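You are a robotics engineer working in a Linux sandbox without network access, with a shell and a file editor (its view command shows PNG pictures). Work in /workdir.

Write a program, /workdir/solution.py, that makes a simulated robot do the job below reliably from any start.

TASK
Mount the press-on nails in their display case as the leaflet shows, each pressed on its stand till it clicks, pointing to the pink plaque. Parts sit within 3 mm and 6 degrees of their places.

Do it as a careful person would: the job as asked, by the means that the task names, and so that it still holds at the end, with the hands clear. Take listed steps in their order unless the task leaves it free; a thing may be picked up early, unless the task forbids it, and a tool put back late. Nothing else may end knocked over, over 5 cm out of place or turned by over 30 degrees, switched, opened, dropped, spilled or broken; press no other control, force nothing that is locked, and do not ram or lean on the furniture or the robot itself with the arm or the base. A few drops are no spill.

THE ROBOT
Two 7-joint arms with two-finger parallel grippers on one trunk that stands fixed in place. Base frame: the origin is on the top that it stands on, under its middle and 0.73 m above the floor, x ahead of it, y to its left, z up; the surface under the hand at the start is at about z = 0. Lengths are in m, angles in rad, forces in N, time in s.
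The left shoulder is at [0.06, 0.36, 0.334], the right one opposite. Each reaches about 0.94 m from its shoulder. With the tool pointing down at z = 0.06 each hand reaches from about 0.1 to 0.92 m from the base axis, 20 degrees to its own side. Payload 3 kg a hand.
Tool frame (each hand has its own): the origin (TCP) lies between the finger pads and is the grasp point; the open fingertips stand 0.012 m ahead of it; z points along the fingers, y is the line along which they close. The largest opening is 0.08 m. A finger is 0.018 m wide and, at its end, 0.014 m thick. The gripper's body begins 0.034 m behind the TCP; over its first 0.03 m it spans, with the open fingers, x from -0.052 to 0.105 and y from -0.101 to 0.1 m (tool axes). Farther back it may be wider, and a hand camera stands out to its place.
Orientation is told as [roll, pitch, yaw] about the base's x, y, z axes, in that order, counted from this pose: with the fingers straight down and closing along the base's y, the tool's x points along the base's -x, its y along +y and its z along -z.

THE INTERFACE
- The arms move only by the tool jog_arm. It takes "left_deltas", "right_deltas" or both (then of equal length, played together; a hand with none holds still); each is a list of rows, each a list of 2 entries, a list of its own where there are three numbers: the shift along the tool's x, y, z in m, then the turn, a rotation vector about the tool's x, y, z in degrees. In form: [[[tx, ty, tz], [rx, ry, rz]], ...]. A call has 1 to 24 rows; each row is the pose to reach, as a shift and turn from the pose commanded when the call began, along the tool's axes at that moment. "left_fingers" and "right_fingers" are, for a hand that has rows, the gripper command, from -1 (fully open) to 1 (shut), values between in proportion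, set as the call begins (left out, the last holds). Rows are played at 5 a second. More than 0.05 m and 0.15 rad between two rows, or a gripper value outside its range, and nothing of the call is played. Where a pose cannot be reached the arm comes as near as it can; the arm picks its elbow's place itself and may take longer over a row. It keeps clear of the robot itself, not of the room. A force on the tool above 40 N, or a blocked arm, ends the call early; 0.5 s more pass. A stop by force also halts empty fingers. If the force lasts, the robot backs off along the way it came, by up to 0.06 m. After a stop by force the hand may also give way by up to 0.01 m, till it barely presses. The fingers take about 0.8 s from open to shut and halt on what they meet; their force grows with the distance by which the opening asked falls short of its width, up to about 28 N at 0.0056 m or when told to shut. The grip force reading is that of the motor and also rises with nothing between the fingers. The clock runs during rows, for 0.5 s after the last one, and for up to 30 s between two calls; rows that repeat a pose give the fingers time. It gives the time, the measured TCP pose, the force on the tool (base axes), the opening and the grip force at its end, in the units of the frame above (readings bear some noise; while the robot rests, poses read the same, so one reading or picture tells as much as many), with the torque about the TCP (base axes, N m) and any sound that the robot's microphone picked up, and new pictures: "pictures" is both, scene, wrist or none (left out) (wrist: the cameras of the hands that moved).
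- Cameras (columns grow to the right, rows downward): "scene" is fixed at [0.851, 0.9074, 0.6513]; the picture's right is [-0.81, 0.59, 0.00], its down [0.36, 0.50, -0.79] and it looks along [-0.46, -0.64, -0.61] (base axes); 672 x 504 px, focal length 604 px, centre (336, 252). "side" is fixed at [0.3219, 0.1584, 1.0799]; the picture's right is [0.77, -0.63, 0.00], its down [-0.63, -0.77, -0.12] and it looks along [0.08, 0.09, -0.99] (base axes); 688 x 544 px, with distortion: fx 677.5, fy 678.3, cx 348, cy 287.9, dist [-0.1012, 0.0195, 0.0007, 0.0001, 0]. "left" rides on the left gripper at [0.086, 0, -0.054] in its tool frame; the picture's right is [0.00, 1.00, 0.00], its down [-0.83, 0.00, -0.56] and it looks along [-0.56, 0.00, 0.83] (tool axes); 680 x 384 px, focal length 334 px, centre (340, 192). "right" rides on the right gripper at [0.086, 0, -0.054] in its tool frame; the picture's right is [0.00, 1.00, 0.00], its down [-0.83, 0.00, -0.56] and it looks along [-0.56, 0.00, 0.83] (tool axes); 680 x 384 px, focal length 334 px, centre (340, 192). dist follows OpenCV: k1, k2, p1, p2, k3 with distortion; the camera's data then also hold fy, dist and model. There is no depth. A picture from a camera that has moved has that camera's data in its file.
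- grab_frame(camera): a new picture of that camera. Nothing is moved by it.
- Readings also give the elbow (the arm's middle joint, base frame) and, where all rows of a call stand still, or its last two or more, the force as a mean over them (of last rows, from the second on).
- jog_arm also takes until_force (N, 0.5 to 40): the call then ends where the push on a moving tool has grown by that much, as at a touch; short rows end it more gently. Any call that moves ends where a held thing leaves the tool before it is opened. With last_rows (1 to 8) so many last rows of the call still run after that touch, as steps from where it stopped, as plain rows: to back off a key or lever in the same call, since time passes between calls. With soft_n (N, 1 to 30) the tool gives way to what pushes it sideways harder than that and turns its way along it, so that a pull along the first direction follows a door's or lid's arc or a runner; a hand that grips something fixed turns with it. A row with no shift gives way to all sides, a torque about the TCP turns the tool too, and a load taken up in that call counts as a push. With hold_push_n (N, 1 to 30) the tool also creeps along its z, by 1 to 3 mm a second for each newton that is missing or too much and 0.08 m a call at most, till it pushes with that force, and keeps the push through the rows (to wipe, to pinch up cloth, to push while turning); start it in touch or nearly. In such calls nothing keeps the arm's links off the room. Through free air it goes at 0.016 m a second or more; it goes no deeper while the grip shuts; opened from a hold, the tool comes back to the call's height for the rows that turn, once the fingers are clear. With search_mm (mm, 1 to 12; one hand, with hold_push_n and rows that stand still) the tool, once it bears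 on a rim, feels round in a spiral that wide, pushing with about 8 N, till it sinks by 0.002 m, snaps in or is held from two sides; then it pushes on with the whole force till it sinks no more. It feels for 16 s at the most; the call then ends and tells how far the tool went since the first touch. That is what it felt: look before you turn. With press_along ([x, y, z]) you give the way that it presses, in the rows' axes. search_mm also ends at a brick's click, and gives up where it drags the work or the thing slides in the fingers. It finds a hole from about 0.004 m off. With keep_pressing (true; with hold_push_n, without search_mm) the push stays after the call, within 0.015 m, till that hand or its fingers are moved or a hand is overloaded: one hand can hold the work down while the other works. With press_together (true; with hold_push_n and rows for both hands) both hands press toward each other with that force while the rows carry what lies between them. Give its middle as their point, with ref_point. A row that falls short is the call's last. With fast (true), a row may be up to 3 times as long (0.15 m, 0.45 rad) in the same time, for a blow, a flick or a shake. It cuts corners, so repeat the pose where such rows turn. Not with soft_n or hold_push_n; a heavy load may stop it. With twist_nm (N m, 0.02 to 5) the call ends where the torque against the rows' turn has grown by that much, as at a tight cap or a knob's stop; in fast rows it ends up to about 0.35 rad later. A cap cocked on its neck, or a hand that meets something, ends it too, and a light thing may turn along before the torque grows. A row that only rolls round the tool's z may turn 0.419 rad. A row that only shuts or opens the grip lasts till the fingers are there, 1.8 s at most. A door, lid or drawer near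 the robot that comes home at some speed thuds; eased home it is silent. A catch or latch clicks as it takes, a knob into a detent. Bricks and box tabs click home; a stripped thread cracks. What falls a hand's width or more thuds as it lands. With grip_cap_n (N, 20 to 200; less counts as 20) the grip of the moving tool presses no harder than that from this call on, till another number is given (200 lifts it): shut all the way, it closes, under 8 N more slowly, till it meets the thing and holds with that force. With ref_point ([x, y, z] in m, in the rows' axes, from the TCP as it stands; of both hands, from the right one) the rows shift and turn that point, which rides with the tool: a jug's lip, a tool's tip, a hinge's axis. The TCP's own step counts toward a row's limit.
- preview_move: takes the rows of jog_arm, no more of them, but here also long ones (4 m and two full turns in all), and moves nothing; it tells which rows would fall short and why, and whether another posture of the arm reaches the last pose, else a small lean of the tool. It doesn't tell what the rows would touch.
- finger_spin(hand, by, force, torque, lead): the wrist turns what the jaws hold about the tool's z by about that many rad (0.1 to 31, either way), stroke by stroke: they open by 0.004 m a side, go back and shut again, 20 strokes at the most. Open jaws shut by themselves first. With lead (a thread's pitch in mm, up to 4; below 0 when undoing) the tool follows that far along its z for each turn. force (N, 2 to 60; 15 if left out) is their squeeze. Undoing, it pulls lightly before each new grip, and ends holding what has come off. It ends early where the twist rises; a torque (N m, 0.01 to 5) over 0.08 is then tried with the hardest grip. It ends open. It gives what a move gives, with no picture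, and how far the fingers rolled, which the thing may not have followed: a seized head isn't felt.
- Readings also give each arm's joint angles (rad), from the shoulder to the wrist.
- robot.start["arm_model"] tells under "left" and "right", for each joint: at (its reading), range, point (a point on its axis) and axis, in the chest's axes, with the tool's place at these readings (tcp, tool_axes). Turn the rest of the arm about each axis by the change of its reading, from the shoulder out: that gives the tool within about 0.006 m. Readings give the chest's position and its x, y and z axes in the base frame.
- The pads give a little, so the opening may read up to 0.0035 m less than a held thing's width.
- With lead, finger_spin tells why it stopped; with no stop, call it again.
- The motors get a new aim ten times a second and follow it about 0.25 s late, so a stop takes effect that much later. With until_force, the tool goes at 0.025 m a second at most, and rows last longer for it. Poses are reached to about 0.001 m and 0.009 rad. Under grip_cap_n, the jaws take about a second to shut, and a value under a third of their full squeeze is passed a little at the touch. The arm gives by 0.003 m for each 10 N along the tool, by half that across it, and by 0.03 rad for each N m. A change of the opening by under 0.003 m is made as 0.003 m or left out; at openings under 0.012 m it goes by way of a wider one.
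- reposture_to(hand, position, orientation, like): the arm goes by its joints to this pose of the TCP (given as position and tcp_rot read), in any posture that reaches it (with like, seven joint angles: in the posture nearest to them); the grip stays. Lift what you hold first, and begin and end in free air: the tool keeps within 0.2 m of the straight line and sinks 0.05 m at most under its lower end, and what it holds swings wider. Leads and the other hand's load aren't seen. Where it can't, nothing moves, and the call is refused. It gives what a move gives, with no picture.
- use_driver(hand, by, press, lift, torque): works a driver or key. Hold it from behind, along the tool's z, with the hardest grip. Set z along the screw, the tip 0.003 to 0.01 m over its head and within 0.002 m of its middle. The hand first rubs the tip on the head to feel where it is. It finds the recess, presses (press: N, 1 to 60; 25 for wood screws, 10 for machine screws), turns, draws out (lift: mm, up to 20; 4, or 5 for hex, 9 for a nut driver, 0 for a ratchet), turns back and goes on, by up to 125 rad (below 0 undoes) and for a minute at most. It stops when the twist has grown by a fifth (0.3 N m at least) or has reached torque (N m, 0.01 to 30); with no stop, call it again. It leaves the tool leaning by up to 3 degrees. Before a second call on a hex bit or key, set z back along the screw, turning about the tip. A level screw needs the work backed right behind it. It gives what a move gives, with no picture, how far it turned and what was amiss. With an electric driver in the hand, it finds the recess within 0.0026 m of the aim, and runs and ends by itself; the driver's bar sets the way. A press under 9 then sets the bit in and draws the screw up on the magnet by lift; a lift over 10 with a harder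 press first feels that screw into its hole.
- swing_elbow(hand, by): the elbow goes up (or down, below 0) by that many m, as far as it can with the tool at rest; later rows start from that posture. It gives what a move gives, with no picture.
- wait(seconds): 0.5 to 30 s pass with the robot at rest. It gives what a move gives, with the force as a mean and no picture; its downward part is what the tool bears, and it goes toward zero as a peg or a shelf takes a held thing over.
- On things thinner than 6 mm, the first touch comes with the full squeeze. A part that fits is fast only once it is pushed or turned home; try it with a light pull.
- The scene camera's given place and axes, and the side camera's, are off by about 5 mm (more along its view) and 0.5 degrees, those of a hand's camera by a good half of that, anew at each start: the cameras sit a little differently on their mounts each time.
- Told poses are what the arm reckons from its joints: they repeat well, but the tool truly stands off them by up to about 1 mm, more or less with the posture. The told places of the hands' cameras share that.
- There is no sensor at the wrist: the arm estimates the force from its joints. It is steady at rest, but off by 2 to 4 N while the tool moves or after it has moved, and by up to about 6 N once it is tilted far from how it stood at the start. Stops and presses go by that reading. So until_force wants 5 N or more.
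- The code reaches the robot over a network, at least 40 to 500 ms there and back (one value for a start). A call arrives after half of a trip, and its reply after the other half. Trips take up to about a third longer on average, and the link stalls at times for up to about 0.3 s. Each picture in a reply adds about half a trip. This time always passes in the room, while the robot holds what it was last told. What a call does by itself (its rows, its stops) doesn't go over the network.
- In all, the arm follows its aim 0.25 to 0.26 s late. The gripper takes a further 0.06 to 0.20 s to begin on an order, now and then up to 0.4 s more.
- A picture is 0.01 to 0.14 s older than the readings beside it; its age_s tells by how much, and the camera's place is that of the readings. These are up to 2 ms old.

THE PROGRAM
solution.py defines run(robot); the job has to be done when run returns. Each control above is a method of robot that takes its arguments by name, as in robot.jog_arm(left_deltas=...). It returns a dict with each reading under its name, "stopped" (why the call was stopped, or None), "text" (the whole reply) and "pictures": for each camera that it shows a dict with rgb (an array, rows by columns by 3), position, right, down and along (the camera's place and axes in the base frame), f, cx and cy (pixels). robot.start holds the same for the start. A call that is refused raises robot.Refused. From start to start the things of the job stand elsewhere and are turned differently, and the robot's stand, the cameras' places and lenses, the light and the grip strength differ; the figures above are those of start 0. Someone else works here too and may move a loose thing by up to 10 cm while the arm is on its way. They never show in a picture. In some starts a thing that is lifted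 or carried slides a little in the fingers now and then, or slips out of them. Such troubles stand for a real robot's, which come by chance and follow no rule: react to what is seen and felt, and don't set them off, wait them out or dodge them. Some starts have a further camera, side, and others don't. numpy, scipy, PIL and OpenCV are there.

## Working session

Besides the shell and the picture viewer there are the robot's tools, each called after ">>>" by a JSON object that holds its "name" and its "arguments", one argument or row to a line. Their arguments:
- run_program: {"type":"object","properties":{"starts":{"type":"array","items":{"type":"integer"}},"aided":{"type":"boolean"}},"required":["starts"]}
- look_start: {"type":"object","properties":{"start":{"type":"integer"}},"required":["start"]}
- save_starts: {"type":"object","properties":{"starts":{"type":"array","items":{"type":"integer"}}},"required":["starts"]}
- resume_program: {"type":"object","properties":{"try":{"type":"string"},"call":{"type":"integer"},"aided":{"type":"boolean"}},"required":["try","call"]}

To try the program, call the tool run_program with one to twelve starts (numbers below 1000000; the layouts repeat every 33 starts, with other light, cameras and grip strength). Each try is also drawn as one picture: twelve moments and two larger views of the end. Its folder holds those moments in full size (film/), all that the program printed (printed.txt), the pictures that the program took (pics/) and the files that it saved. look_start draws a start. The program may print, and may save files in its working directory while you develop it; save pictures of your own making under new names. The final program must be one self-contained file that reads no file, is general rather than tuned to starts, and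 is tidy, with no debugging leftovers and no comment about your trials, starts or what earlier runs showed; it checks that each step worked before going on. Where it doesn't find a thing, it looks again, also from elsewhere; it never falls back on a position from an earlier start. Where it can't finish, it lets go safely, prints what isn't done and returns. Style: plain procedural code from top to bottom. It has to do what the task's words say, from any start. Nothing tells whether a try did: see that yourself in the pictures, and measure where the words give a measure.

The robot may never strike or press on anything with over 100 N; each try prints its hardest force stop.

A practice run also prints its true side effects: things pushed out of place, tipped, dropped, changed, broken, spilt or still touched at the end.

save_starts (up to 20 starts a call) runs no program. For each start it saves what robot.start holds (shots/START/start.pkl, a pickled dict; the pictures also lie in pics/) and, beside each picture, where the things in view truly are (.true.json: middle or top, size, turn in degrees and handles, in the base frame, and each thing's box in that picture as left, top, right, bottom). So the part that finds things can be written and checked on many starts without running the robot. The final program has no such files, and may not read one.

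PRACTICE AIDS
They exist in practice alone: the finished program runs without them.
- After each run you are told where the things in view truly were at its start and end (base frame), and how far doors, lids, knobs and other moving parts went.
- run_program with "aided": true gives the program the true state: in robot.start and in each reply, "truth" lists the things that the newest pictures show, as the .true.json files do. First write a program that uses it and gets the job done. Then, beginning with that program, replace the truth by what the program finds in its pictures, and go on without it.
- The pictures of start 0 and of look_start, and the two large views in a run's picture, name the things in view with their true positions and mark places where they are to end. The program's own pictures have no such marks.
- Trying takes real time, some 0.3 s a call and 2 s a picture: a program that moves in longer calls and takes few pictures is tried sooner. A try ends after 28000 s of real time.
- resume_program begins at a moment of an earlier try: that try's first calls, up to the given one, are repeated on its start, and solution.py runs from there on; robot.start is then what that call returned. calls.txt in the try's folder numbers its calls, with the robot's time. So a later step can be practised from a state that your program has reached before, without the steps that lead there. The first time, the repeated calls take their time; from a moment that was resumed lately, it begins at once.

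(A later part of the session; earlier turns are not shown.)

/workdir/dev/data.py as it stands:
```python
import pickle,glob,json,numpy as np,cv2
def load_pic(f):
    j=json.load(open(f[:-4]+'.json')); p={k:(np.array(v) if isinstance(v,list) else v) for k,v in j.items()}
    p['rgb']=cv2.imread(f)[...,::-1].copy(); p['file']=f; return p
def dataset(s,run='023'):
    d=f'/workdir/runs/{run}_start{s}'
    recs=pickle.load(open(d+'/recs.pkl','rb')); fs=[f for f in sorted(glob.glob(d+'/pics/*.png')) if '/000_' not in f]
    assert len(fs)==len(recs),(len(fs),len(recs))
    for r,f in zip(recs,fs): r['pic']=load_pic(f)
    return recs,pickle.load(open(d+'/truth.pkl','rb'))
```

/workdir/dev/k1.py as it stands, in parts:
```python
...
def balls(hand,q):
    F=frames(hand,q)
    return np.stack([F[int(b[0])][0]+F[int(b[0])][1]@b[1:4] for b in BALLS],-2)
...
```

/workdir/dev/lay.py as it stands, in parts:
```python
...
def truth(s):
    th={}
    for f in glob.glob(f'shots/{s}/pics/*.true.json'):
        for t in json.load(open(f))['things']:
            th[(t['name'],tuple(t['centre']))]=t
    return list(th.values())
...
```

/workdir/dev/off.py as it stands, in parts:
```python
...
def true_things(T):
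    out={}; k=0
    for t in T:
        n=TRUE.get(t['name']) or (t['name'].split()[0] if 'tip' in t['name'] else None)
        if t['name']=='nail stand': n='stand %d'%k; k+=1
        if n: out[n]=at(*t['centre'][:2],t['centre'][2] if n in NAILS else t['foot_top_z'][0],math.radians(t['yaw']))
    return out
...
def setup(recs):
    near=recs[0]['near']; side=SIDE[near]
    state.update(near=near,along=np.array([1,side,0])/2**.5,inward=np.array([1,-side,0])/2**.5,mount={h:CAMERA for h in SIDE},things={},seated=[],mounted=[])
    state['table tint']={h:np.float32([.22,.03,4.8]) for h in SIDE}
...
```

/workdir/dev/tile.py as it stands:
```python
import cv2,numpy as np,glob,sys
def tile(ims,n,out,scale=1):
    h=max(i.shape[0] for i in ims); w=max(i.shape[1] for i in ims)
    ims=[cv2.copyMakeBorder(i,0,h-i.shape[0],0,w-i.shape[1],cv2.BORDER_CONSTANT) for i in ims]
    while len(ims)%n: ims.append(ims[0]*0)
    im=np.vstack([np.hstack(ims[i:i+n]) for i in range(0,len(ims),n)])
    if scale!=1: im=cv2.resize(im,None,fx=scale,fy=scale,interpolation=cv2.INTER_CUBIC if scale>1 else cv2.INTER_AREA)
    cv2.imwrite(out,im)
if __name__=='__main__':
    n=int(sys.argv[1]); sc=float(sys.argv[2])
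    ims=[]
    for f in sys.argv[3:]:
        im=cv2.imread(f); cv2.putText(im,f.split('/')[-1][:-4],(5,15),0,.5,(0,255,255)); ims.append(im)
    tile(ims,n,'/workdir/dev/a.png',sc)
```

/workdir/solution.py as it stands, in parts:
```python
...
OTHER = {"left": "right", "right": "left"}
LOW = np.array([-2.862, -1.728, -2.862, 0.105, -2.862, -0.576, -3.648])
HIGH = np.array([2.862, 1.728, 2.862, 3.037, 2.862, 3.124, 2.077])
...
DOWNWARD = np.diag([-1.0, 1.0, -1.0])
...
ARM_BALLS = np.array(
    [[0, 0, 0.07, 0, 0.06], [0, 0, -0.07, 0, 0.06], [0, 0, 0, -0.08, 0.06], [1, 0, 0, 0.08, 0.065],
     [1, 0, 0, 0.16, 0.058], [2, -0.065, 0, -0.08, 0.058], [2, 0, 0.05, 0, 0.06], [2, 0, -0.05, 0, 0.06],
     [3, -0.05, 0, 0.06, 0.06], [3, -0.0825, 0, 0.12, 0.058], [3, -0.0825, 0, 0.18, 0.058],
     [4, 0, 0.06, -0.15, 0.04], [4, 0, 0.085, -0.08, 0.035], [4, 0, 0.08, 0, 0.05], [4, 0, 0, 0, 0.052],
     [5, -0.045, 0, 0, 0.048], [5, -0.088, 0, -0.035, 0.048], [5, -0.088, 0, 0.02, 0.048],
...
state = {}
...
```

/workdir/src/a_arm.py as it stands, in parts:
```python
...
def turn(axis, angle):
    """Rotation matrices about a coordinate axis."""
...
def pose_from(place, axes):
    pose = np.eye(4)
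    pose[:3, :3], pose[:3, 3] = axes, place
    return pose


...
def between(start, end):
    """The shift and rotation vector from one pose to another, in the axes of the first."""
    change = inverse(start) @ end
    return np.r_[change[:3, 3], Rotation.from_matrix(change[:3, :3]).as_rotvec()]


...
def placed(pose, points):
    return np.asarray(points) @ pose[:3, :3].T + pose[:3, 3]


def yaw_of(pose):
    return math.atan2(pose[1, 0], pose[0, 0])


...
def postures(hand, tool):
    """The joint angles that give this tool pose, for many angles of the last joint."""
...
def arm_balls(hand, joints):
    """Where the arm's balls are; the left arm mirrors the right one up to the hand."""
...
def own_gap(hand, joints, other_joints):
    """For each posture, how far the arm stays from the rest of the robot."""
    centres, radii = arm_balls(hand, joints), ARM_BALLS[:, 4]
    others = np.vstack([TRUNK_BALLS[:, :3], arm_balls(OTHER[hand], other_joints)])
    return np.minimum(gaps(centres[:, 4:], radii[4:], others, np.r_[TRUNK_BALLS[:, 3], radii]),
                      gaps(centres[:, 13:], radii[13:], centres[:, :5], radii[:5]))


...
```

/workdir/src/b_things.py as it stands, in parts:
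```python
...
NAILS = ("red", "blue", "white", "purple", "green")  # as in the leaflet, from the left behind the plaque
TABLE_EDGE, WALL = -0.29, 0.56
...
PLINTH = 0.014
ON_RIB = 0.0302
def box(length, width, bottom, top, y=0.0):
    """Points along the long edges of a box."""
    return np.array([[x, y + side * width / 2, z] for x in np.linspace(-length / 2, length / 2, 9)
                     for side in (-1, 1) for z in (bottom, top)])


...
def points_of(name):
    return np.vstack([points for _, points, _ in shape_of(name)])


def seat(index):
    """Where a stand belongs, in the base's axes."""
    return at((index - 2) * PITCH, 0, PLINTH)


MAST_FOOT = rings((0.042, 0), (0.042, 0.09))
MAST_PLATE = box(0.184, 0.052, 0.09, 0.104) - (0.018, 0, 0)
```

```bash
cd /workdir; cat >> src/b_things.py <<'E'


def room_point(along, inward, height=0.0):
    """A point given along the wall and toward it."""
    return along * state["along"] + inward * state["inward"] + (0, 0, height)


def bounds(points, yaw=0.0, lean=0.0):
    """Six planes that bound some points and all below them; the one in front may lean back."""
    normals = np.array([[1, 0, 0], [-1, 0, 0], [0, 1, 0], [0, -1, 0], [0, 0, 1], [0, -math.cos(lean), math.sin(lean)]])
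    normals = normals @ turn(2, yaw).T
    return np.c_[normals, (points @ normals.T).max(0)]


def solids(things):
    """Everything that an arm has to keep clear of."""
    wall = pose_from(room_point(0.3, WALL), np.c_[state["along"], state["inward"], (0, 0, 1)])
    blocks = [box(3, 1, 0, 2, 0.5), box(3, 0.22, 0, 0.13)]
    if "leaflet" not in things:
        blocks += [box(0.8, 0.55, 0, 0.27) + (0.15, 0, 0), box(3, 3, 0, 0.085)]
    shelf = np.array([[*-state["inward"], 0.13 - WALL]] * 3 + [[0, 0, -1, -0.71]] * 3)
    found = [shelf, bounds(MAST_FOOT), bounds(MAST_PLATE)] + [bounds(placed(wall, block), yaw_of(wall)) for block in blocks]
    found += [bounds(placed(pose, points_of(name)), yaw_of(pose), 0.52 if name == "leaflet" else 0.0)
              for name, pose in things.items()]
    return np.array(found)


def without(things, *names):
    return {name: pose for name, pose in things.items() if name not in names}


def distance_to(planes, points):
    """How far each point is from the nearest of these solids."""
    over = points @ planes[..., :3].reshape(-1, 3).T - planes[..., 3].ravel()
    return over.reshape(points.shape[:-1] + planes.shape[:2]).max(-1).min(-1)
E
cat > src/c_move.py <<'E'


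# ---------------------------------------------------------------- choosing postures

HOVER = at(z=0.09)
HAND_BALLS = ARM_BALLS[ARM_BALLS[:, 0] == 6, 1:]


def finger_balls(opening):
    return np.array([[0, side * (opening / 2 + out), z, radius] for side in (1, -1)
                     for out, z, radius in ((0.007, 0.004, 0.008), (0.013, -0.018, 0.012))])


def ball_gap(tools, balls, planes):
    """How far some balls that ride with the tool stay from these solids, over all the poses."""
    return min((distance_to(planes, placed(tool, balls[:, :3])) - balls[:, 3]).min() for tool in tools)


def room_gap(hand, joints, planes):
    """For each posture, how far the arm stays from the room."""
    centres = arm_balls(hand, joints)[:, 3:]
    return (np.minimum(distance_to(planes, centres), centres[..., 2]) - ARM_BALLS[3:, 4]).min(1)


def rest_posture(hand):
    """Folded out of the other arm's way."""
    if hand == state["near"]:
        return np.array([-1.3, -0.1, 0, 2.3, 0, 0.95, -0.8])
    return np.array([0.15, -0.95, 0, 2.85, 0, 1.25, -0.6])


def usable_postures(hand, tool, planes):
    """The postures that can be used for a tool pose, and how awkward each is."""
    joints = postures(hand, tool)
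    slack = np.minimum(joints - LOW, HIGH - joints).min(1)
    usable = (np.abs(joints[:, 2]) < 1.5) & (slack > 0.05)
    if not usable.any():
        return joints[usable], slack[usable]
    joints, slack = joints[usable], slack[usable]
    own = own_gap(hand, joints, rest_posture(OTHER[hand]))
    room = room_gap(hand, joints, planes)
    cost = (4 * np.maximum(0.25 - slack, 0) + 40 * np.maximum(0.05 - own, 0) + 60 * np.maximum(0.015 - room, 0)
            + 0.5 * np.maximum(np.abs(joints[:, 4]) - 0.8, 0) + 0.3 * np.abs(joints[:, 2])
            + 3 * np.maximum(0.8 - joints[:, 3], 0))
    usable = (own > 0.028) & (room > 0.003)
    return joints[usable], cost[usable]


def reach(hand, tool, planes, opening):
    """The cost of working at a pose, and the posture from which to go down to it."""
    way = [at(z=rise) @ tool for rise in (0, 0.03, 0.06)]
    fingers = ball_gap(way, finger_balls(opening), planes)
    if fingers < 0.0005 or ball_gap(way, HAND_BALLS, planes) < 0.003:
        return np.inf, None
    low, low_cost = usable_postures(hand, tool, planes)
    high, high_cost = usable_postures(hand, HOVER @ tool, planes) if len(low) else (low, low_cost)
    if not len(high):
        return np.inf, None
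    change = np.abs(low[:, None] - high).max(-1)
    cost = low_cost[:, None] + 0.5 * high_cost + 2 * np.maximum(change - 0.3, 0)
    return cost.min() + 60 * max(0.008 - fingers, 0), high[cost.min(0).argmin()]


def holds(name):
    """The ways to hold a thing: what each costs, the tool's pose in the thing's axes, the opening before."""
    def hold(x, y, z, yaw, lean):
        return at(x, y, z, yaw, lean) @ DOWNWARD @ at(z=-0.004)

    if name in NAILS:
        return [(3 * abs(lean), hold(0, 0.002, -0.003, yaw, lean), points_of(name)[:, 0].max() * 2 + 0.008)
                for lean in (0, 0.15, -0.15, 0.3, -0.3, 0.45, 0.6) for yaw in (math.pi / 2, -math.pi / 2)]
    if name == "cover":
        return [(3 * abs(lean) + 30 * abs(x), hold(x, 0, 0.052, 0, lean), 0.076)
                for x in (0, -0.03, 0.03, -0.06, 0.06) for lean in (0, 0.25, -0.2)]
    if name == "base":
        return [(3 * abs(lean) + 10 * abs(x), hold(x, 0, 0.0105 + 0.007 * abs(lean), yaw, lean), 0.08)
                for x in (0, -0.05, 0.05, -0.09, 0.09) for lean in (0, 0.25) for yaw in (0, math.pi)]
    return [(2 * abs(lean), hold(0, 0, 0.021, 0, lean), 0.03) for lean in (0, 0.25, -0.25, 0.5, 0.75)]


def alike(name, pose):
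    """The poses in which a thing is just as it is in this one."""
    count = 16 if name.startswith("stand") else 2 if name == "cover" else 1
    return [pose @ at(yaw=yaw) for yaw in np.linspace(0, 2 * math.pi, count, endpoint=False)]


def cheapest(hand, poses, hold, planes, opening):
    """Of some poses of a held thing, the handiest: its cost, the posture above it and the pose."""
    return min(((*reach(hand, pose @ hold, planes, opening), pose) for pose in poses), key=lambda option: option[0])


def plan_transfer(name, goal, things, enough=0.0):
    """The handiest way to take a thing to a goal: cost, hand, hold, opening, the posture above it and its pose."""
    planes = solids(without(things, name))
    options = [(extra + 0.6 * (hand != state["near"]), hand, hold, opening)
               for hand in SIDE for extra, hold, opening in holds(name)]
    best = (np.inf,)
    for extra, hand, hold, opening in sorted(options, key=lambda option: option[0]):
        if best[0] < max(extra + 0.3, enough):
            break
        pick, joints, pose = cheapest(hand, alike(name, things[name]), hold, planes, opening)
        if extra + pick < best[0]:
            cost = extra + pick + cheapest(hand, alike(name, goal), hold, planes, opening - 0.002)[0]
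            if cost < best[0]:
                best = cost, hand, hold, opening, joints, pose
    return best
E
cat >> src/b_things.py <<'E'


def goal_of(name, base):
    """Where a nail or the cover belongs."""
    if name == "cover":
        return base @ at(z=PLINTH)
    return base @ seat(NAILS.index(name)) @ at(0, -0.0018, 0.044)
E
cd dev; cat > k4.py <<'E'
from off import *
from lay import truth
import os; os.chdir('/workdir')
def layout(s):
    st=pickle.load(open(f'shots/{s}/start.pkl','rb')); near='left' if st['left_position'][1]+st['right_position'][1]>0 else 'right'
    setup([dict(near=near)]); th=true_things(truth(s))
    if 'rack' not in th and 'green' in th: th['rack']=at(z=-th['green'][2,3])@th['green']@at(0,-0.052)
    for n in NAILS:
        if n in th: th[n][2,3]=ON_RIB
    return th
def f(p): return '%s%.1f'%(p[1][0],p[0]) if len(p)>1 else '----'
if __name__=='__main__':
  for s in range(int(sys.argv[1]),33,2):
    th=layout(s); out=[]; t0=time.time(); base=th['base']; st=[n for n in th if 'stand' in n]
    pl=solids(without(th,*st))
    out+=['%.1f'%min(e+cheapest(h,alike('stand',th[n]),hold,solids(without(th,n)),w)[0] for h in SIDE for e,hold,w in holds(n)) for n in st]+['|']
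    for k in range(5):
        out.append('%.1f'%min(e+cheapest(h,alike('stand',base@seat(k)),hold,pl,.018)[0] for h in SIDE for e,hold,w in holds('stand')))
    th=without(th,*st); th.update({'stand %d'%k:base@seat(k) for k in range(5)}); out.append('|')
    for n in NAILS:
        if n not in th: out.append('?'); continue
        g=goal_of(n,base); p=plan_transfer(n,g,th); o=f(p)
        if len(p)==1:
            o='('+f(plan_transfer(n,g,without(th,'cover')))+' '+f(plan_transfer(n,th[n],without(th,'cover')))+' '+f(plan_transfer(n,g,{**without(th,'cover'),n:g}))+')'
        out.append(o); th[n]=g
    out+=['|',f(plan_transfer('cover',goal_of('cover',base),th)) if 'cover' in th else '?']
    print(s,state['near'][0],*out,'%.0fs'%(time.time()-t0),flush=True)
E
export OMP_NUM_THREADS=1 OPENBLAS_NUM_THREADS=1; (python3 k4.py 0 > /tmp/k0 & python3 k4.py 1 > /tmp/k1; wait); sort -n /tmp/k0 /tmp/k1; python3 -c "
from k4 import *
for s in (0,1,2,3):
  th=layout(s); print({n:between(th['rack'],th[n])[[0,1,5]].round(3).tolist() for n in NAILS})"
```

```text
0 l 1.0 0.8 0.1 0.0 0.7 | 2.0 1.0 0.7 0.2 0.1 | (---- r1.6 ----) (---- r4.8 ----) (---- r4.1 ----) (---- r3.2 ----) (---- r2.5 ----) | r1.4 5s
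1 l 0.0 0.0 0.0 0.0 0.8 | 0.3 0.3 0.3 0.3 0.3 | (---- l0.9 ----) (---- r1.2 ----) (---- r2.4 ----) (---- l0.1 ----) (---- r0.7 ----) | r0.7 6s
2 r 1.6 0.1 0.0 0.5 0.0 | 0.1 0.1 0.6 0.6 0.6 | (---- l1.3 ----) (---- r2.0 ----) (---- l2.9 ----) (---- r0.5 ----) (---- r1.9 ----) | l1.6 6s
3 l 0.0 0.1 0.0 0.1 0.0 | 2.4 2.2 1.9 1.4 1.2 | (---- l0.6 ----) (---- l1.8 ----) (---- l0.7 ----) (---- l0.0 ----) (---- l0.2 ----) | l3.7 6s
4 l 0.0 0.1 0.5 0.3 0.1 | 1.1 1.2 1.5 2.1 inf | (---- r1.3 ----) (---- l9.7 ----) (---- ---- ----) (---- r1.1 ----) (---- ---- ----) | l4.3 5s
5 l 0.0 0.1 0.0 0.5 0.0 | 0.2 0.4 0.7 1.0 1.2 | (---- r1.2 ----) (---- r3.1 ----) (---- r1.2 ----) (---- ---- ----) (---- r1.1 ----) | r1.5 5s
6 l 0.0 0.0 0.1 0.0 0.0 | 0.1 0.1 0.2 0.2 0.6 | (---- r1.2 ----) (---- r2.5 ----) (---- r1.2 ----) (---- l2.6 ----) (---- r1.0 ----) | r0.6 6s
7 l 0.7 1.4 0.0 0.0 1.1 | 0.6 0.2 0.1 0.1 0.1 | (---- l0.6 ----) (---- ---- ----) (---- l1.4 ----) (---- l0.0 ----) (---- l0.9 ----) | r0.6 7s
8 r 1.2 inf 1.0 0.4 0.7 | 0.1 0.1 0.1 0.1 0.1 | (---- r0.6 ----) (---- r0.6 ----) (---- r0.6 ----) (---- r0.0 ----) (---- r0.0 ----) | l0.6 5s
9 r 0.0 inf 1.5 0.0 0.0 | 0.1 0.1 0.1 0.1 0.1 | (---- r0.6 ----) (---- r0.6 ----) (---- r2.1 ----) (---- r0.0 ----) (---- r0.7 ----) | ---- 7s
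10 l 0.7 0.2 0.0 0.9 0.0 | 0.1 0.1 0.1 0.1 0.1 | (---- l0.6 ----) (---- l0.6 ----) (---- l0.8 ----) (---- l0.0 ----) (---- l0.5 ----) | l1.6 8s
11 r 1.3 0.0 0.0 0.1 0.1 | 0.1 0.1 0.1 0.1 0.1 | (---- r1.1 ----) (---- r0.8 ----) (---- r1.9 ----) (---- r0.0 ----) (---- r0.8 ----) | l0.6 8s
12 l 2.2 2.5 0.0 1.0 0.0 | 0.1 0.1 0.1 0.2 0.2 | (---- l0.6 ----) (---- r1.2 ----) (---- r1.2 ----) (---- l0.0 ----) (---- r0.6 ----) | l1.8 6s
13 l 0.1 0.8 0.1 0.6 0.6 | 0.1 0.1 0.1 0.1 0.1 | (---- r1.6 ----) (---- r3.4 ----) (---- r2.2 ----) (---- r2.4 ----) (---- r1.7 ----) | r0.6 7s
14 l 0.4 0.1 0.2 0.4 0.1 | 0.1 0.1 0.1 0.1 0.1 | (---- l1.4 ----) (---- ---- ----) (---- r1.7 ----) (---- l0.2 ----) (---- l4.1 ----) | r0.6 8s
15 r 4.6 0.1 0.0 0.1 inf | 0.4 0.2 0.1 0.1 0.1 | (---- r0.6 ----) (---- r0.6 ----) (---- r0.6 ----) (---- r0.0 ----) (---- r0.0 ----) | l0.6 6s
16 r 0.0 0.0 0.9 inf 0.8 | 0.1 0.1 0.1 0.1 0.1 | (---- r0.6 ----) (---- r0.7 ----) (---- r1.4 ----) (---- r0.0 ----) (---- r0.2 ----) | r0.7 8s
17 l 0.9 0.0 0.1 0.0 0.0 | 0.2 0.1 0.3 0.6 0.8 | (---- r2.1 ----) (---- r3.8 ----) (---- r1.2 ----) (---- ---- ----) (---- r1.7 ----) | l0.2 7s
18 r 0.5 0.0 2.3 1.9 0.0 | 0.4 0.3 0.3 0.3 0.1 | (---- r0.6 ----) (---- r1.2 ----) (---- r1.7 ----) (---- r0.0 ----) (---- r0.4 ----) | l1.0 7s
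19 r 0.8 0.0 0.8 0.1 0.3 | 0.1 0.1 0.1 0.1 0.1 | (---- l1.7 ----) (---- r2.7 ----) (---- l3.3 ----) (---- r0.6 ----) (---- r2.0 ----) | l0.6 7s
20 l 1.4 1.9 0.6 0.0 0.0 | 2.5 1.3 1.1 1.2 1.1 | (---- l0.8 ----) (---- r1.5 ----) (---- r1.2 ----) (---- l0.3 ----) (---- r0.6 ----) | l5.1 6s
21 r 0.0 1.4 0.1 0.0 0.6 | 0.2 0.1 0.1 0.6 1.7 | (---- r0.8 ----) (---- r1.2 ----) (---- r1.8 ----) (---- r0.0 ----) (---- r0.9 ----) | l0.6 7s
22 r 0.1 0.9 0.0 1.5 0.1 | 0.1 0.1 0.1 0.1 0.1 | (---- r0.6 ----) (---- r0.6 ----) (---- r0.6 ----) (---- r0.0 ----) (---- r0.0 ----) | l0.6 6s
23 l 0.3 0.1 0.1 0.0 0.0 | 2.2 1.5 0.9 0.7 0.3 | (---- l0.6 ----) (---- l1.0 ----) (---- r1.2 ----) (---- l0.0 ----) (---- l0.2 ----) | r1.9 6s
24 l 0.6 0.0 0.5 0.1 0.0 | 0.1 0.1 0.1 0.1 0.1 | (---- l0.9 ----) (---- ---- ----) (---- r2.0 ----) (---- l0.3 ----) (---- r1.4 ----) | r0.6 8s
25 l 0.0 0.0 0.5 0.0 0.0 | 0.2 0.5 0.9 1.6 2.3 | (---- l0.6 ----) (---- l0.6 ----) (---- l0.8 ----) (---- l0.0 ----) (---- l0.2 ----) | r1.7 6s
26 r 0.7 0.1 0.1 inf 0.1 | 0.9 0.9 1.0 1.1 2.3 | (---- r0.6 ----) (---- r0.8 ----) (---- r2.1 ----) (---- r0.0 ----) (---- r0.3 ----) | l3.6 6s
27 l 0.0 0.0 0.1 0.4 0.1 | 0.2 0.3 0.3 0.3 0.6 | (---- r1.2 ----) (---- l3.4 ----) (---- r2.4 ----) (---- l0.7 ----) (---- r1.1 ----) | r0.8 7s
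28 l 0.9 0.2 0.0 0.0 0.3 | 0.4 0.6 0.6 0.7 0.8 | (---- l0.6 ----) (---- ---- ----) (---- r1.2 ----) (---- l0.1 ----) (---- l2.4 ----) | ---- 7s
29 l 0.1 0.1 0.5 0.0 0.2 | 0.1 0.1 0.1 0.1 0.1 | (---- r1.2 ----) (---- r2.0 ----) (---- r1.2 ----) (---- r3.5 ----) (---- r0.8 ----) | l0.1 7s
30 r 0.0 0.1 0.3 inf 1.1 | 0.1 0.1 0.1 0.1 0.1 | (---- r0.6 ----) (---- r0.6 ----) (---- r0.9 ----) (---- r0.0 ----) (---- r0.6 ----) | r0.8 7s
31 r 0.1 0.7 0.5 0.7 0.7 | 0.1 0.3 0.8 1.1 2.0 | (---- r0.6 ----) (---- r0.7 ----) (---- r1.1 ----) (---- r0.0 ----) (---- r0.2 ----) | l1.5 5s
32 l 0.0 0.8 0.6 0.2 0.0 | 0.1 0.1 0.1 0.1 0.1 | (---- l0.6 ----) (---- l1.6 ----) (---- l0.9 ----) (---- l0.0 ----) (---- l0.2 ----) | r0.6 8s
{'red': [-0.022, 0.142, 0.0], 'blue': [0.041, 0.052, 0.0], 'white': [-0.04, 0.055, 3.142], 'purple': [0.022, 0.146, 3.142], 'green': [0.0, 0.052, 0.0]}
{'red': [-0.021, 0.039, 0.0], 'blue': [0.04, -0.052, 0.0], 'white': [-0.04, -0.048, 3.142], 'purple': [0.023, 0.042, 3.142], 'green': [0.0, -0.052, 0.0]}
{'red': [-0.022, 0.039, 0.0], 'blue': [0.04, -0.052, 0.0], 'white': [-0.04, -0.048, 3.142], 'purple': [0.022, 0.042, 3.142], 'green': [0.001, -0.052, 0.0]}
{'red': [-0.022, 0.142, 0.0], 'blue': [0.04, 0.052, 0.0], 'white': [-0.04, 0.056, 3.142], 'purple': [0.022, 0.145, 3.142], 'green': [0.0, 0.052, 0.0]}
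```

```bash
cd /workdir; ls; ls src dev old/src_ctx2; wc -l src/*.py; cat src/a_arm.py src/b_things.py
```

```text
dev
old
pics
runs
shots
solution.py
src
start0
dev:
a.png
b.png
build.py
col.py
data.py
dbg.py
exp2.py
exp_nail.py
exp_survey.py
fake.py
k1.py
k2.py
k3.py
k4.py
kin.py
lay.png
lay.py
leafs.py
lib0.py
lib1.py
m0.png
m12.png
m18.png
m24.png
m30.png
m6.png
mont.py
mont2.py
off.py
ortho.py
ov.py
pa.py
plot.py
pole.py
probe.py
s0.png
s12.png
s24.png
sf.py
summ.py
summ.txt
t1.py
t2.py
t3.py
t4.py
t5.py
t6.py
t6b.py
t7.py
tile.py
tri.py
zoom.py
zz.py

old/src_ctx2:
a_arm.py
b_move.py
c_look.py

src:
a_arm.py
b_things.py
c_move.py
d_see.py
  179 src/a_arm.py
  122 src/b_things.py
  106 src/c_move.py
  232 src/d_see.py
  639 total
"""Mounts the press-on nails in their display case: five stands, five nails, then the cover."""
import math

import cv2
import numpy as np
from scipy.sparse.csgraph import dijkstra
from scipy.spatial.transform import Rotation

state = {}


class Trouble(Exception):
    """A step didn't go as it should."""


# ---------------------------------------------------------------- poses, as 4 x 4 matrices

def turn(axis, angle):
    """Rotation matrices about a coordinate axis."""
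    cos, sin = np.cos(angle), np.sin(angle)
    i, j = (axis + 1) % 3, (axis + 2) % 3
    matrix = np.zeros(np.shape(angle) + (3, 3))
    matrix[..., axis, axis] = 1
    matrix[..., i, i] = matrix[..., j, j] = cos
    matrix[..., j, i] = sin
    matrix[..., i, j] = -sin
    return matrix


def pose_from(place, axes):
    pose = np.eye(4)
    pose[:3, :3], pose[:3, 3] = axes, place
    return pose


def at(x=0.0, y=0.0, z=0.0, yaw=0.0, pitch=0.0, roll=0.0):
    return pose_from((x, y, z), turn(2, yaw) @ turn(1, pitch) @ turn(0, roll))


def nudge(change):
    """The pose for a shift and a rotation vector."""
    return pose_from(change[:3], Rotation.from_rotvec(change[3:]).as_matrix())


def between(start, end):
    """The shift and rotation vector from one pose to another, in the axes of the first."""
    change = inverse(start) @ end
    return np.r_[change[:3, 3], Rotation.from_matrix(change[:3, :3]).as_rotvec()]


def inverse(pose):
    return pose_from(-pose[:3, 3] @ pose[:3, :3], pose[:3, :3].T)


def placed(pose, points):
    return np.asarray(points) @ pose[:3, :3].T + pose[:3, 3]


def yaw_of(pose):
    return math.atan2(pose[1, 0], pose[0, 0])


def apart(first, second):
    """The distance between two poses, seen from above."""
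    return np.linalg.norm(first[:2, 3] - second[:2, 3])


def wrap(angle):
    return (angle + math.pi) % (2 * math.pi) - math.pi


# ---------------------------------------------------------------- the robot

SIDE = {"left": 1, "right": -1}
OTHER = {"left": "right", "right": "left"}
LOW = np.array([-2.862, -1.728, -2.862, 0.105, -2.862, -0.576, -3.648])
HIGH = np.array([2.862, 1.728, 2.862, 3.037, 2.862, 3.124, 2.077])
UPPER_ARM = np.array([0.0825, 0, 0.316])
FOREARM = np.array([-0.0825, 0, 0.384])
WRIST = np.array([-0.088, 0, 0.2072])
DOWNWARD = at(pitch=math.pi)
CAMERA = at(0.0864, 0, -0.0538, pitch=-0.597) @ at(yaw=math.pi / 2)

# Balls that fill an arm: link, place in the link's axes, radius.
ARM_BALLS = np.array(
    [[0, 0, 0.07, 0, 0.06], [0, 0, -0.07, 0, 0.06], [0, 0, 0, -0.08, 0.06], [1, 0, 0, 0.08, 0.065],
     [1, 0, 0, 0.16, 0.058], [2, -0.065, 0, -0.08, 0.058], [2, 0, 0.05, 0, 0.06], [2, 0, -0.05, 0, 0.06],
     [3, -0.05, 0, 0.06, 0.06], [3, -0.0825, 0, 0.12, 0.058], [3, -0.0825, 0, 0.18, 0.058],
     [4, 0, 0.06, -0.15, 0.04], [4, 0, 0.085, -0.08, 0.035], [4, 0, 0.08, 0, 0.05], [4, 0, 0, 0, 0.052],
     [5, -0.045, 0, 0, 0.048], [5, -0.088, 0, -0.035, 0.048], [5, -0.088, 0, 0.02, 0.048],
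     [6, 0, 0, -0.125, 0.046], [6, 0, 0.06, -0.125, 0.032], [6, -0.034, 0, -0.052, 0.02],
     [6, -0.034, 0, -0.075, 0.02], [6, 0.05, 0, -0.09, 0.022], [6, 0.09, 0, -0.06, 0.025]]
    + [[6, 0, y, -0.072, 0.03] for y in np.linspace(-0.07, 0.07, 5)]
    + [[6, 0, y, -0.052, 0.018] for y in np.linspace(-0.083, 0.083, 7)])
# Balls that fill the arms' feet and the mast between them: place, radius.
TRUNK_BALLS = np.array(
    [[x, 0.36 * side, z, radius] for side in (1, -1) for x, z, radius in
     ((0.06, 0.03, 0.075), (0.06, 0.09, 0.068), (0.06, 0.16, 0.06), (0.06, 0.22, 0.06), (-0.02, 0.04, 0.09))]
    + [[0.02 - 0.2 * z, 0, z, 0.015] for z in np.arange(0.1, 1.1, 0.035)])


def shoulder(hand):
    return np.array([0.06, 0.36 * SIDE[hand], 0.334])


def link_frames(hand, joints):
    """Origin and axes of the seven links; the last is the tool."""
    axes = [np.eye(3)]
    for i in range(7):
        angle = joints[..., i]
        axes.append(axes[-1] @ (turn(1, angle) if i % 2 else turn(2, -SIDE[hand] * angle)))
    root = shoulder(hand) + 0 * axes[1][..., 0]
    elbow = root + axes[3] @ UPPER_ARM
    wrist = elbow + axes[4] @ FOREARM
    return list(zip([root, root, elbow, elbow, wrist, wrist, wrist + axes[6] @ WRIST], axes[1:]))


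def postures(hand, tool):
    """The joint angles that give this tool pose, for many angles of the last joint."""
    sign = -SIDE[hand]
    q7 = np.arange(LOW[6] + 0.03, HIGH[6], 0.05)
    sixth = tool[:3, :3] @ turn(2, -sign * q7)
    span = tool[:3, 3] - sixth @ WRIST - shoulder(hand)
    a, b = np.linalg.norm(UPPER_ARM), np.linalg.norm(FOREARM)
    bend = math.atan2(UPPER_ARM[0], UPPER_ARM[2]) - math.atan2(FOREARM[0], FOREARM[2])
    with np.errstate(invalid="ignore"):
        q4 = bend + np.arccos(((span ** 2).sum(1) - a * a - b * b) / (2 * a * b))
        span4 = turn(1, -q4) @ UPPER_ARM + FOREARM
        span6 = np.einsum("nij,ni->nj", sixth, span)
        twist = np.arcsin(-span6[:, 1] / span4[:, 0])
    found = []
    for q5 in (twist, math.pi - twist):
        q6 = np.arctan2(span4[:, 0] * np.cos(q5), span4[:, 2]) - np.arctan2(span6[:, 0], span6[:, 2])
        third = sixth @ turn(1, -q6) @ turn(2, -q5) @ turn(1, -q4)
        for s in (1, -1):
            q1 = np.arctan2(s * third[:, 1, 2], s * third[:, 0, 2])
            q2 = s * np.arccos(np.clip(third[:, 2, 2], -1, 1))
            q3 = np.arctan2(s * third[:, 2, 1], -s * third[:, 2, 0])
            found.append(np.stack([sign * q1, q2, sign * q3, q4, sign * q5, q6, q7], 1))
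    middle = (LOW + HIGH) / 2
    joints = middle + wrap(np.concatenate(found) - middle)
    return joints[((joints > LOW) & (joints < HIGH)).all(1)]


def arm_balls(hand, joints):
    """Where the arm's balls are; the left arm mirrors the right one up to the hand."""
    centres = []
    for link, (origin, axes) in enumerate(link_frames(hand, joints)):
        own = ARM_BALLS[ARM_BALLS[:, 0] == link, 1:4] * (1, 1 if link == 6 else -SIDE[hand], 1)
        centres.append(origin[..., None, :] + own @ axes.swapaxes(-1, -2))
    return np.concatenate(centres, -2)


def gaps(centres, radii, others, other_radii):
    """For each posture, the smallest gap between two sets of balls."""
    squares = ((centres ** 2).sum(-1)[..., None] + (others ** 2).sum(-1)[..., None, :]
               - 2 * centres @ others.swapaxes(-1, -2))
    return (np.sqrt(np.abs(squares)) - radii[:, None] - other_radii).min((-1, -2))


def own_gap(hand, joints, other_joints):
    """For each posture, how far the arm stays from the rest of the robot."""
    centres, radii = arm_balls(hand, joints), ARM_BALLS[:, 4]
    others = np.vstack([TRUNK_BALLS[:, :3], arm_balls(OTHER[hand], other_joints)])
    return np.minimum(gaps(centres[:, 4:], radii[4:], others, np.r_[TRUNK_BALLS[:, 3], radii]),
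                      gaps(centres[:, 13:], radii[13:], centres[:, :5], radii[:5]))


def joints_of(hand):
    return np.array(state["reading"][hand + "_joint angles"])


def tool_of(hand):
    roll, pitch, yaw = state["reading"][hand + "_tcp_rot"]
    return at(*state["reading"][hand + "_position"], yaw, pitch, roll) @ DOWNWARD


def width_of(hand):
    return state["reading"][hand + "_width"]


# ---------------------------------------------------------------- the things

NAILS = ("red", "blue", "white", "purple", "green")  # as in the leaflet, from the left behind the plaque
TABLE_EDGE, WALL = -0.29, 0.56
PITCH = 0.038
PLINTH = 0.014
ON_RIB = 0.0302


def box(length, width, bottom, top, y=0.0):
    """Points along the long edges of a box."""
    return np.array([[x, y + side * width / 2, z] for x in np.linspace(-length / 2, length / 2, 9)
                     for side in (-1, 1) for z in (bottom, top)])


def rings(*profile, x=0.0):
    """Points on circles round an upright axis, each given by radius and height."""
    return np.array([[x + radius * math.cos(angle), radius * math.sin(angle), z] for radius, z in profile
                     for angle in np.arange(0, 2 * math.pi, math.pi / 12)])


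def part(tint, points, wall=0.0):
    """A convex piece of a shape. A flat one tops a wall this high, or is the mouth of a hole if below 0."""
    return tint, points, wall


def shell(tint, width, stations=slice(None)):
    """The two halves of a nail, which arches over its x and points along its -y."""
    outline = ((0.0148, 0.42), (0.0125, 0.75), (0.009, 0.95), (0.003, 1), (-0.003, 0.94), (-0.0075, 0.77),
               (-0.011, 0.56), (-0.015, 0.17))
    half = np.array([[out * width / 2, y, top - 0.0064 * out ** 1.6 - 4.8 * y ** 2]
                     for y, share in outline[stations] for out in np.linspace(0, share, 4) for top in (0.003, 0.0039)])
    return [part(tint, half), part(tint, half * (-1, 1, 1))]


def finger_pads(width):
    corners = ((0.0091, -0.0054), (0.0089, 0.0092), (0.0057, 0.012))
    pad = np.array([[way * x, width / 2 + y, z] for x, z in corners
                    for way, back in ((1, 0.0093), (-1, 0.0081)) for y in (0.0002, back)])
    return [part("dark", pad), part("dark", pad * (1, -1, 1))]


# Each shape lists its parts from the bottom up.
SHAPES = {
    "leaflet": [part("pale", box(0.42, 0.193, 0, 0)),
                part("pale", np.vstack([box(0.42, 0.193, 0, 0), box(0.42, 0.04, 0.265, 0.265, 0.0765)]))],
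    "base": [part("dark", box(0.2255, 0.0695, PLINTH, PLINTH), PLINTH),
             part("plaque", box(0.101, 0.007, PLINTH, PLINTH, -0.0307), PLINTH),
             part("white", box(0.2032, 0.0472, 0.021, 0.021), 0.007)]
    + [part("dark", rings((0.0112, 0.021), x=index * PITCH), -0.007) for index in range(-2, 3)],
    "rack": [part("wood", box(0.124, 0.16, 0.01, 0.01), 0.003)],
    "cover": [part("cover", box(0.21, 0.054, 0, 0.068))],
    "stand": [part("gold", rings((0.011, 0), (0.011, 0.007))),
              part("gold", rings((0.006, 0.007), (0.006, 0.0285), (0.0025, 0.032))),
              part("gold", rings((0.0024, 0.032), (0.0024, 0.042))),
              part("white", rings((0.0026, 0.042), (0.0026, 0.0434), (0.0012, 0.046)))],
    "red": shell("red", 0.0177),
    "blue": shell("blue", 0.0149),
    "white": shell("pale", 0.0161),
    "purple": shell("purple", 0.0149, slice(6)) + shell("pale", 0.0149, slice(5, None)),
    "green": shell("green", 0.0137)}


def shape_of(name):
    return SHAPES[name.split()[0]]


def points_of(name):
    return np.vstack([points for _, points, _ in shape_of(name)])


def seat(index):
    """Where a stand belongs, in the base's axes."""
    return at((index - 2) * PITCH, 0, PLINTH)


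MAST_FOOT = rings((0.042, 0), (0.042, 0.09))
MAST_PLATE = box(0.184, 0.052, 0.09, 0.104) - (0.018, 0, 0)


def room_point(along, inward, height=0.0):
    """A point given along the wall and toward it."""
    return along * state["along"] + inward * state["inward"] + (0, 0, height)


def bounds(points, yaw=0.0, lean=0.0):
    """Six planes that bound some points and all below them; the one in front may lean back."""
    normals = np.array([[1, 0, 0], [-1, 0, 0], [0, 1, 0], [0, -1, 0], [0, 0, 1], [0, -math.cos(lean), math.sin(lean)]])
    normals = normals @ turn(2, yaw).T
    return np.c_[normals, (points @ normals.T).max(0)]


def solids(things):
    """Everything that an arm has to keep clear of."""
    wall = pose_from(room_point(0.3, WALL), np.c_[state["along"], state["inward"], (0, 0, 1)])
    blocks = [box(3, 1, 0, 2, 0.5), box(3, 0.22, 0, 0.13)]
    if "leaflet" not in things:
        blocks += [box(0.8, 0.55, 0, 0.27) + (0.15, 0, 0), box(3, 3, 0, 0.085)]
    shelf = np.array([[*-state["inward"], 0.13 - WALL]] * 3 + [[0, 0, -1, -0.71]] * 3)
    found = [shelf, bounds(MAST_FOOT), bounds(MAST_PLATE)] + [bounds(placed(wall, block), yaw_of(wall)) for block in blocks]
    found += [bounds(placed(pose, points_of(name)), yaw_of(pose), 0.52 if name == "leaflet" else 0.0)
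              for name, pose in things.items()]
    return np.array(found)


def without(things, *names):
    return {name: pose for name, pose in things.items() if name not in names}


def distance_to(planes, points):
    """How far each point is from the nearest of these solids."""
    over = points @ planes[..., :3].reshape(-1, 3).T - planes[..., 3].ravel()
    return over.reshape(points.shape[:-1] + planes.shape[:2]).max(-1).min(-1)


def goal_of(name, base):
    """Where a nail or the cover belongs."""
    if name == "cover":
        return base @ at(z=PLINTH)
    return base @ seat(NAILS.index(name)) @ at(0, -0.0018, 0.044)
```

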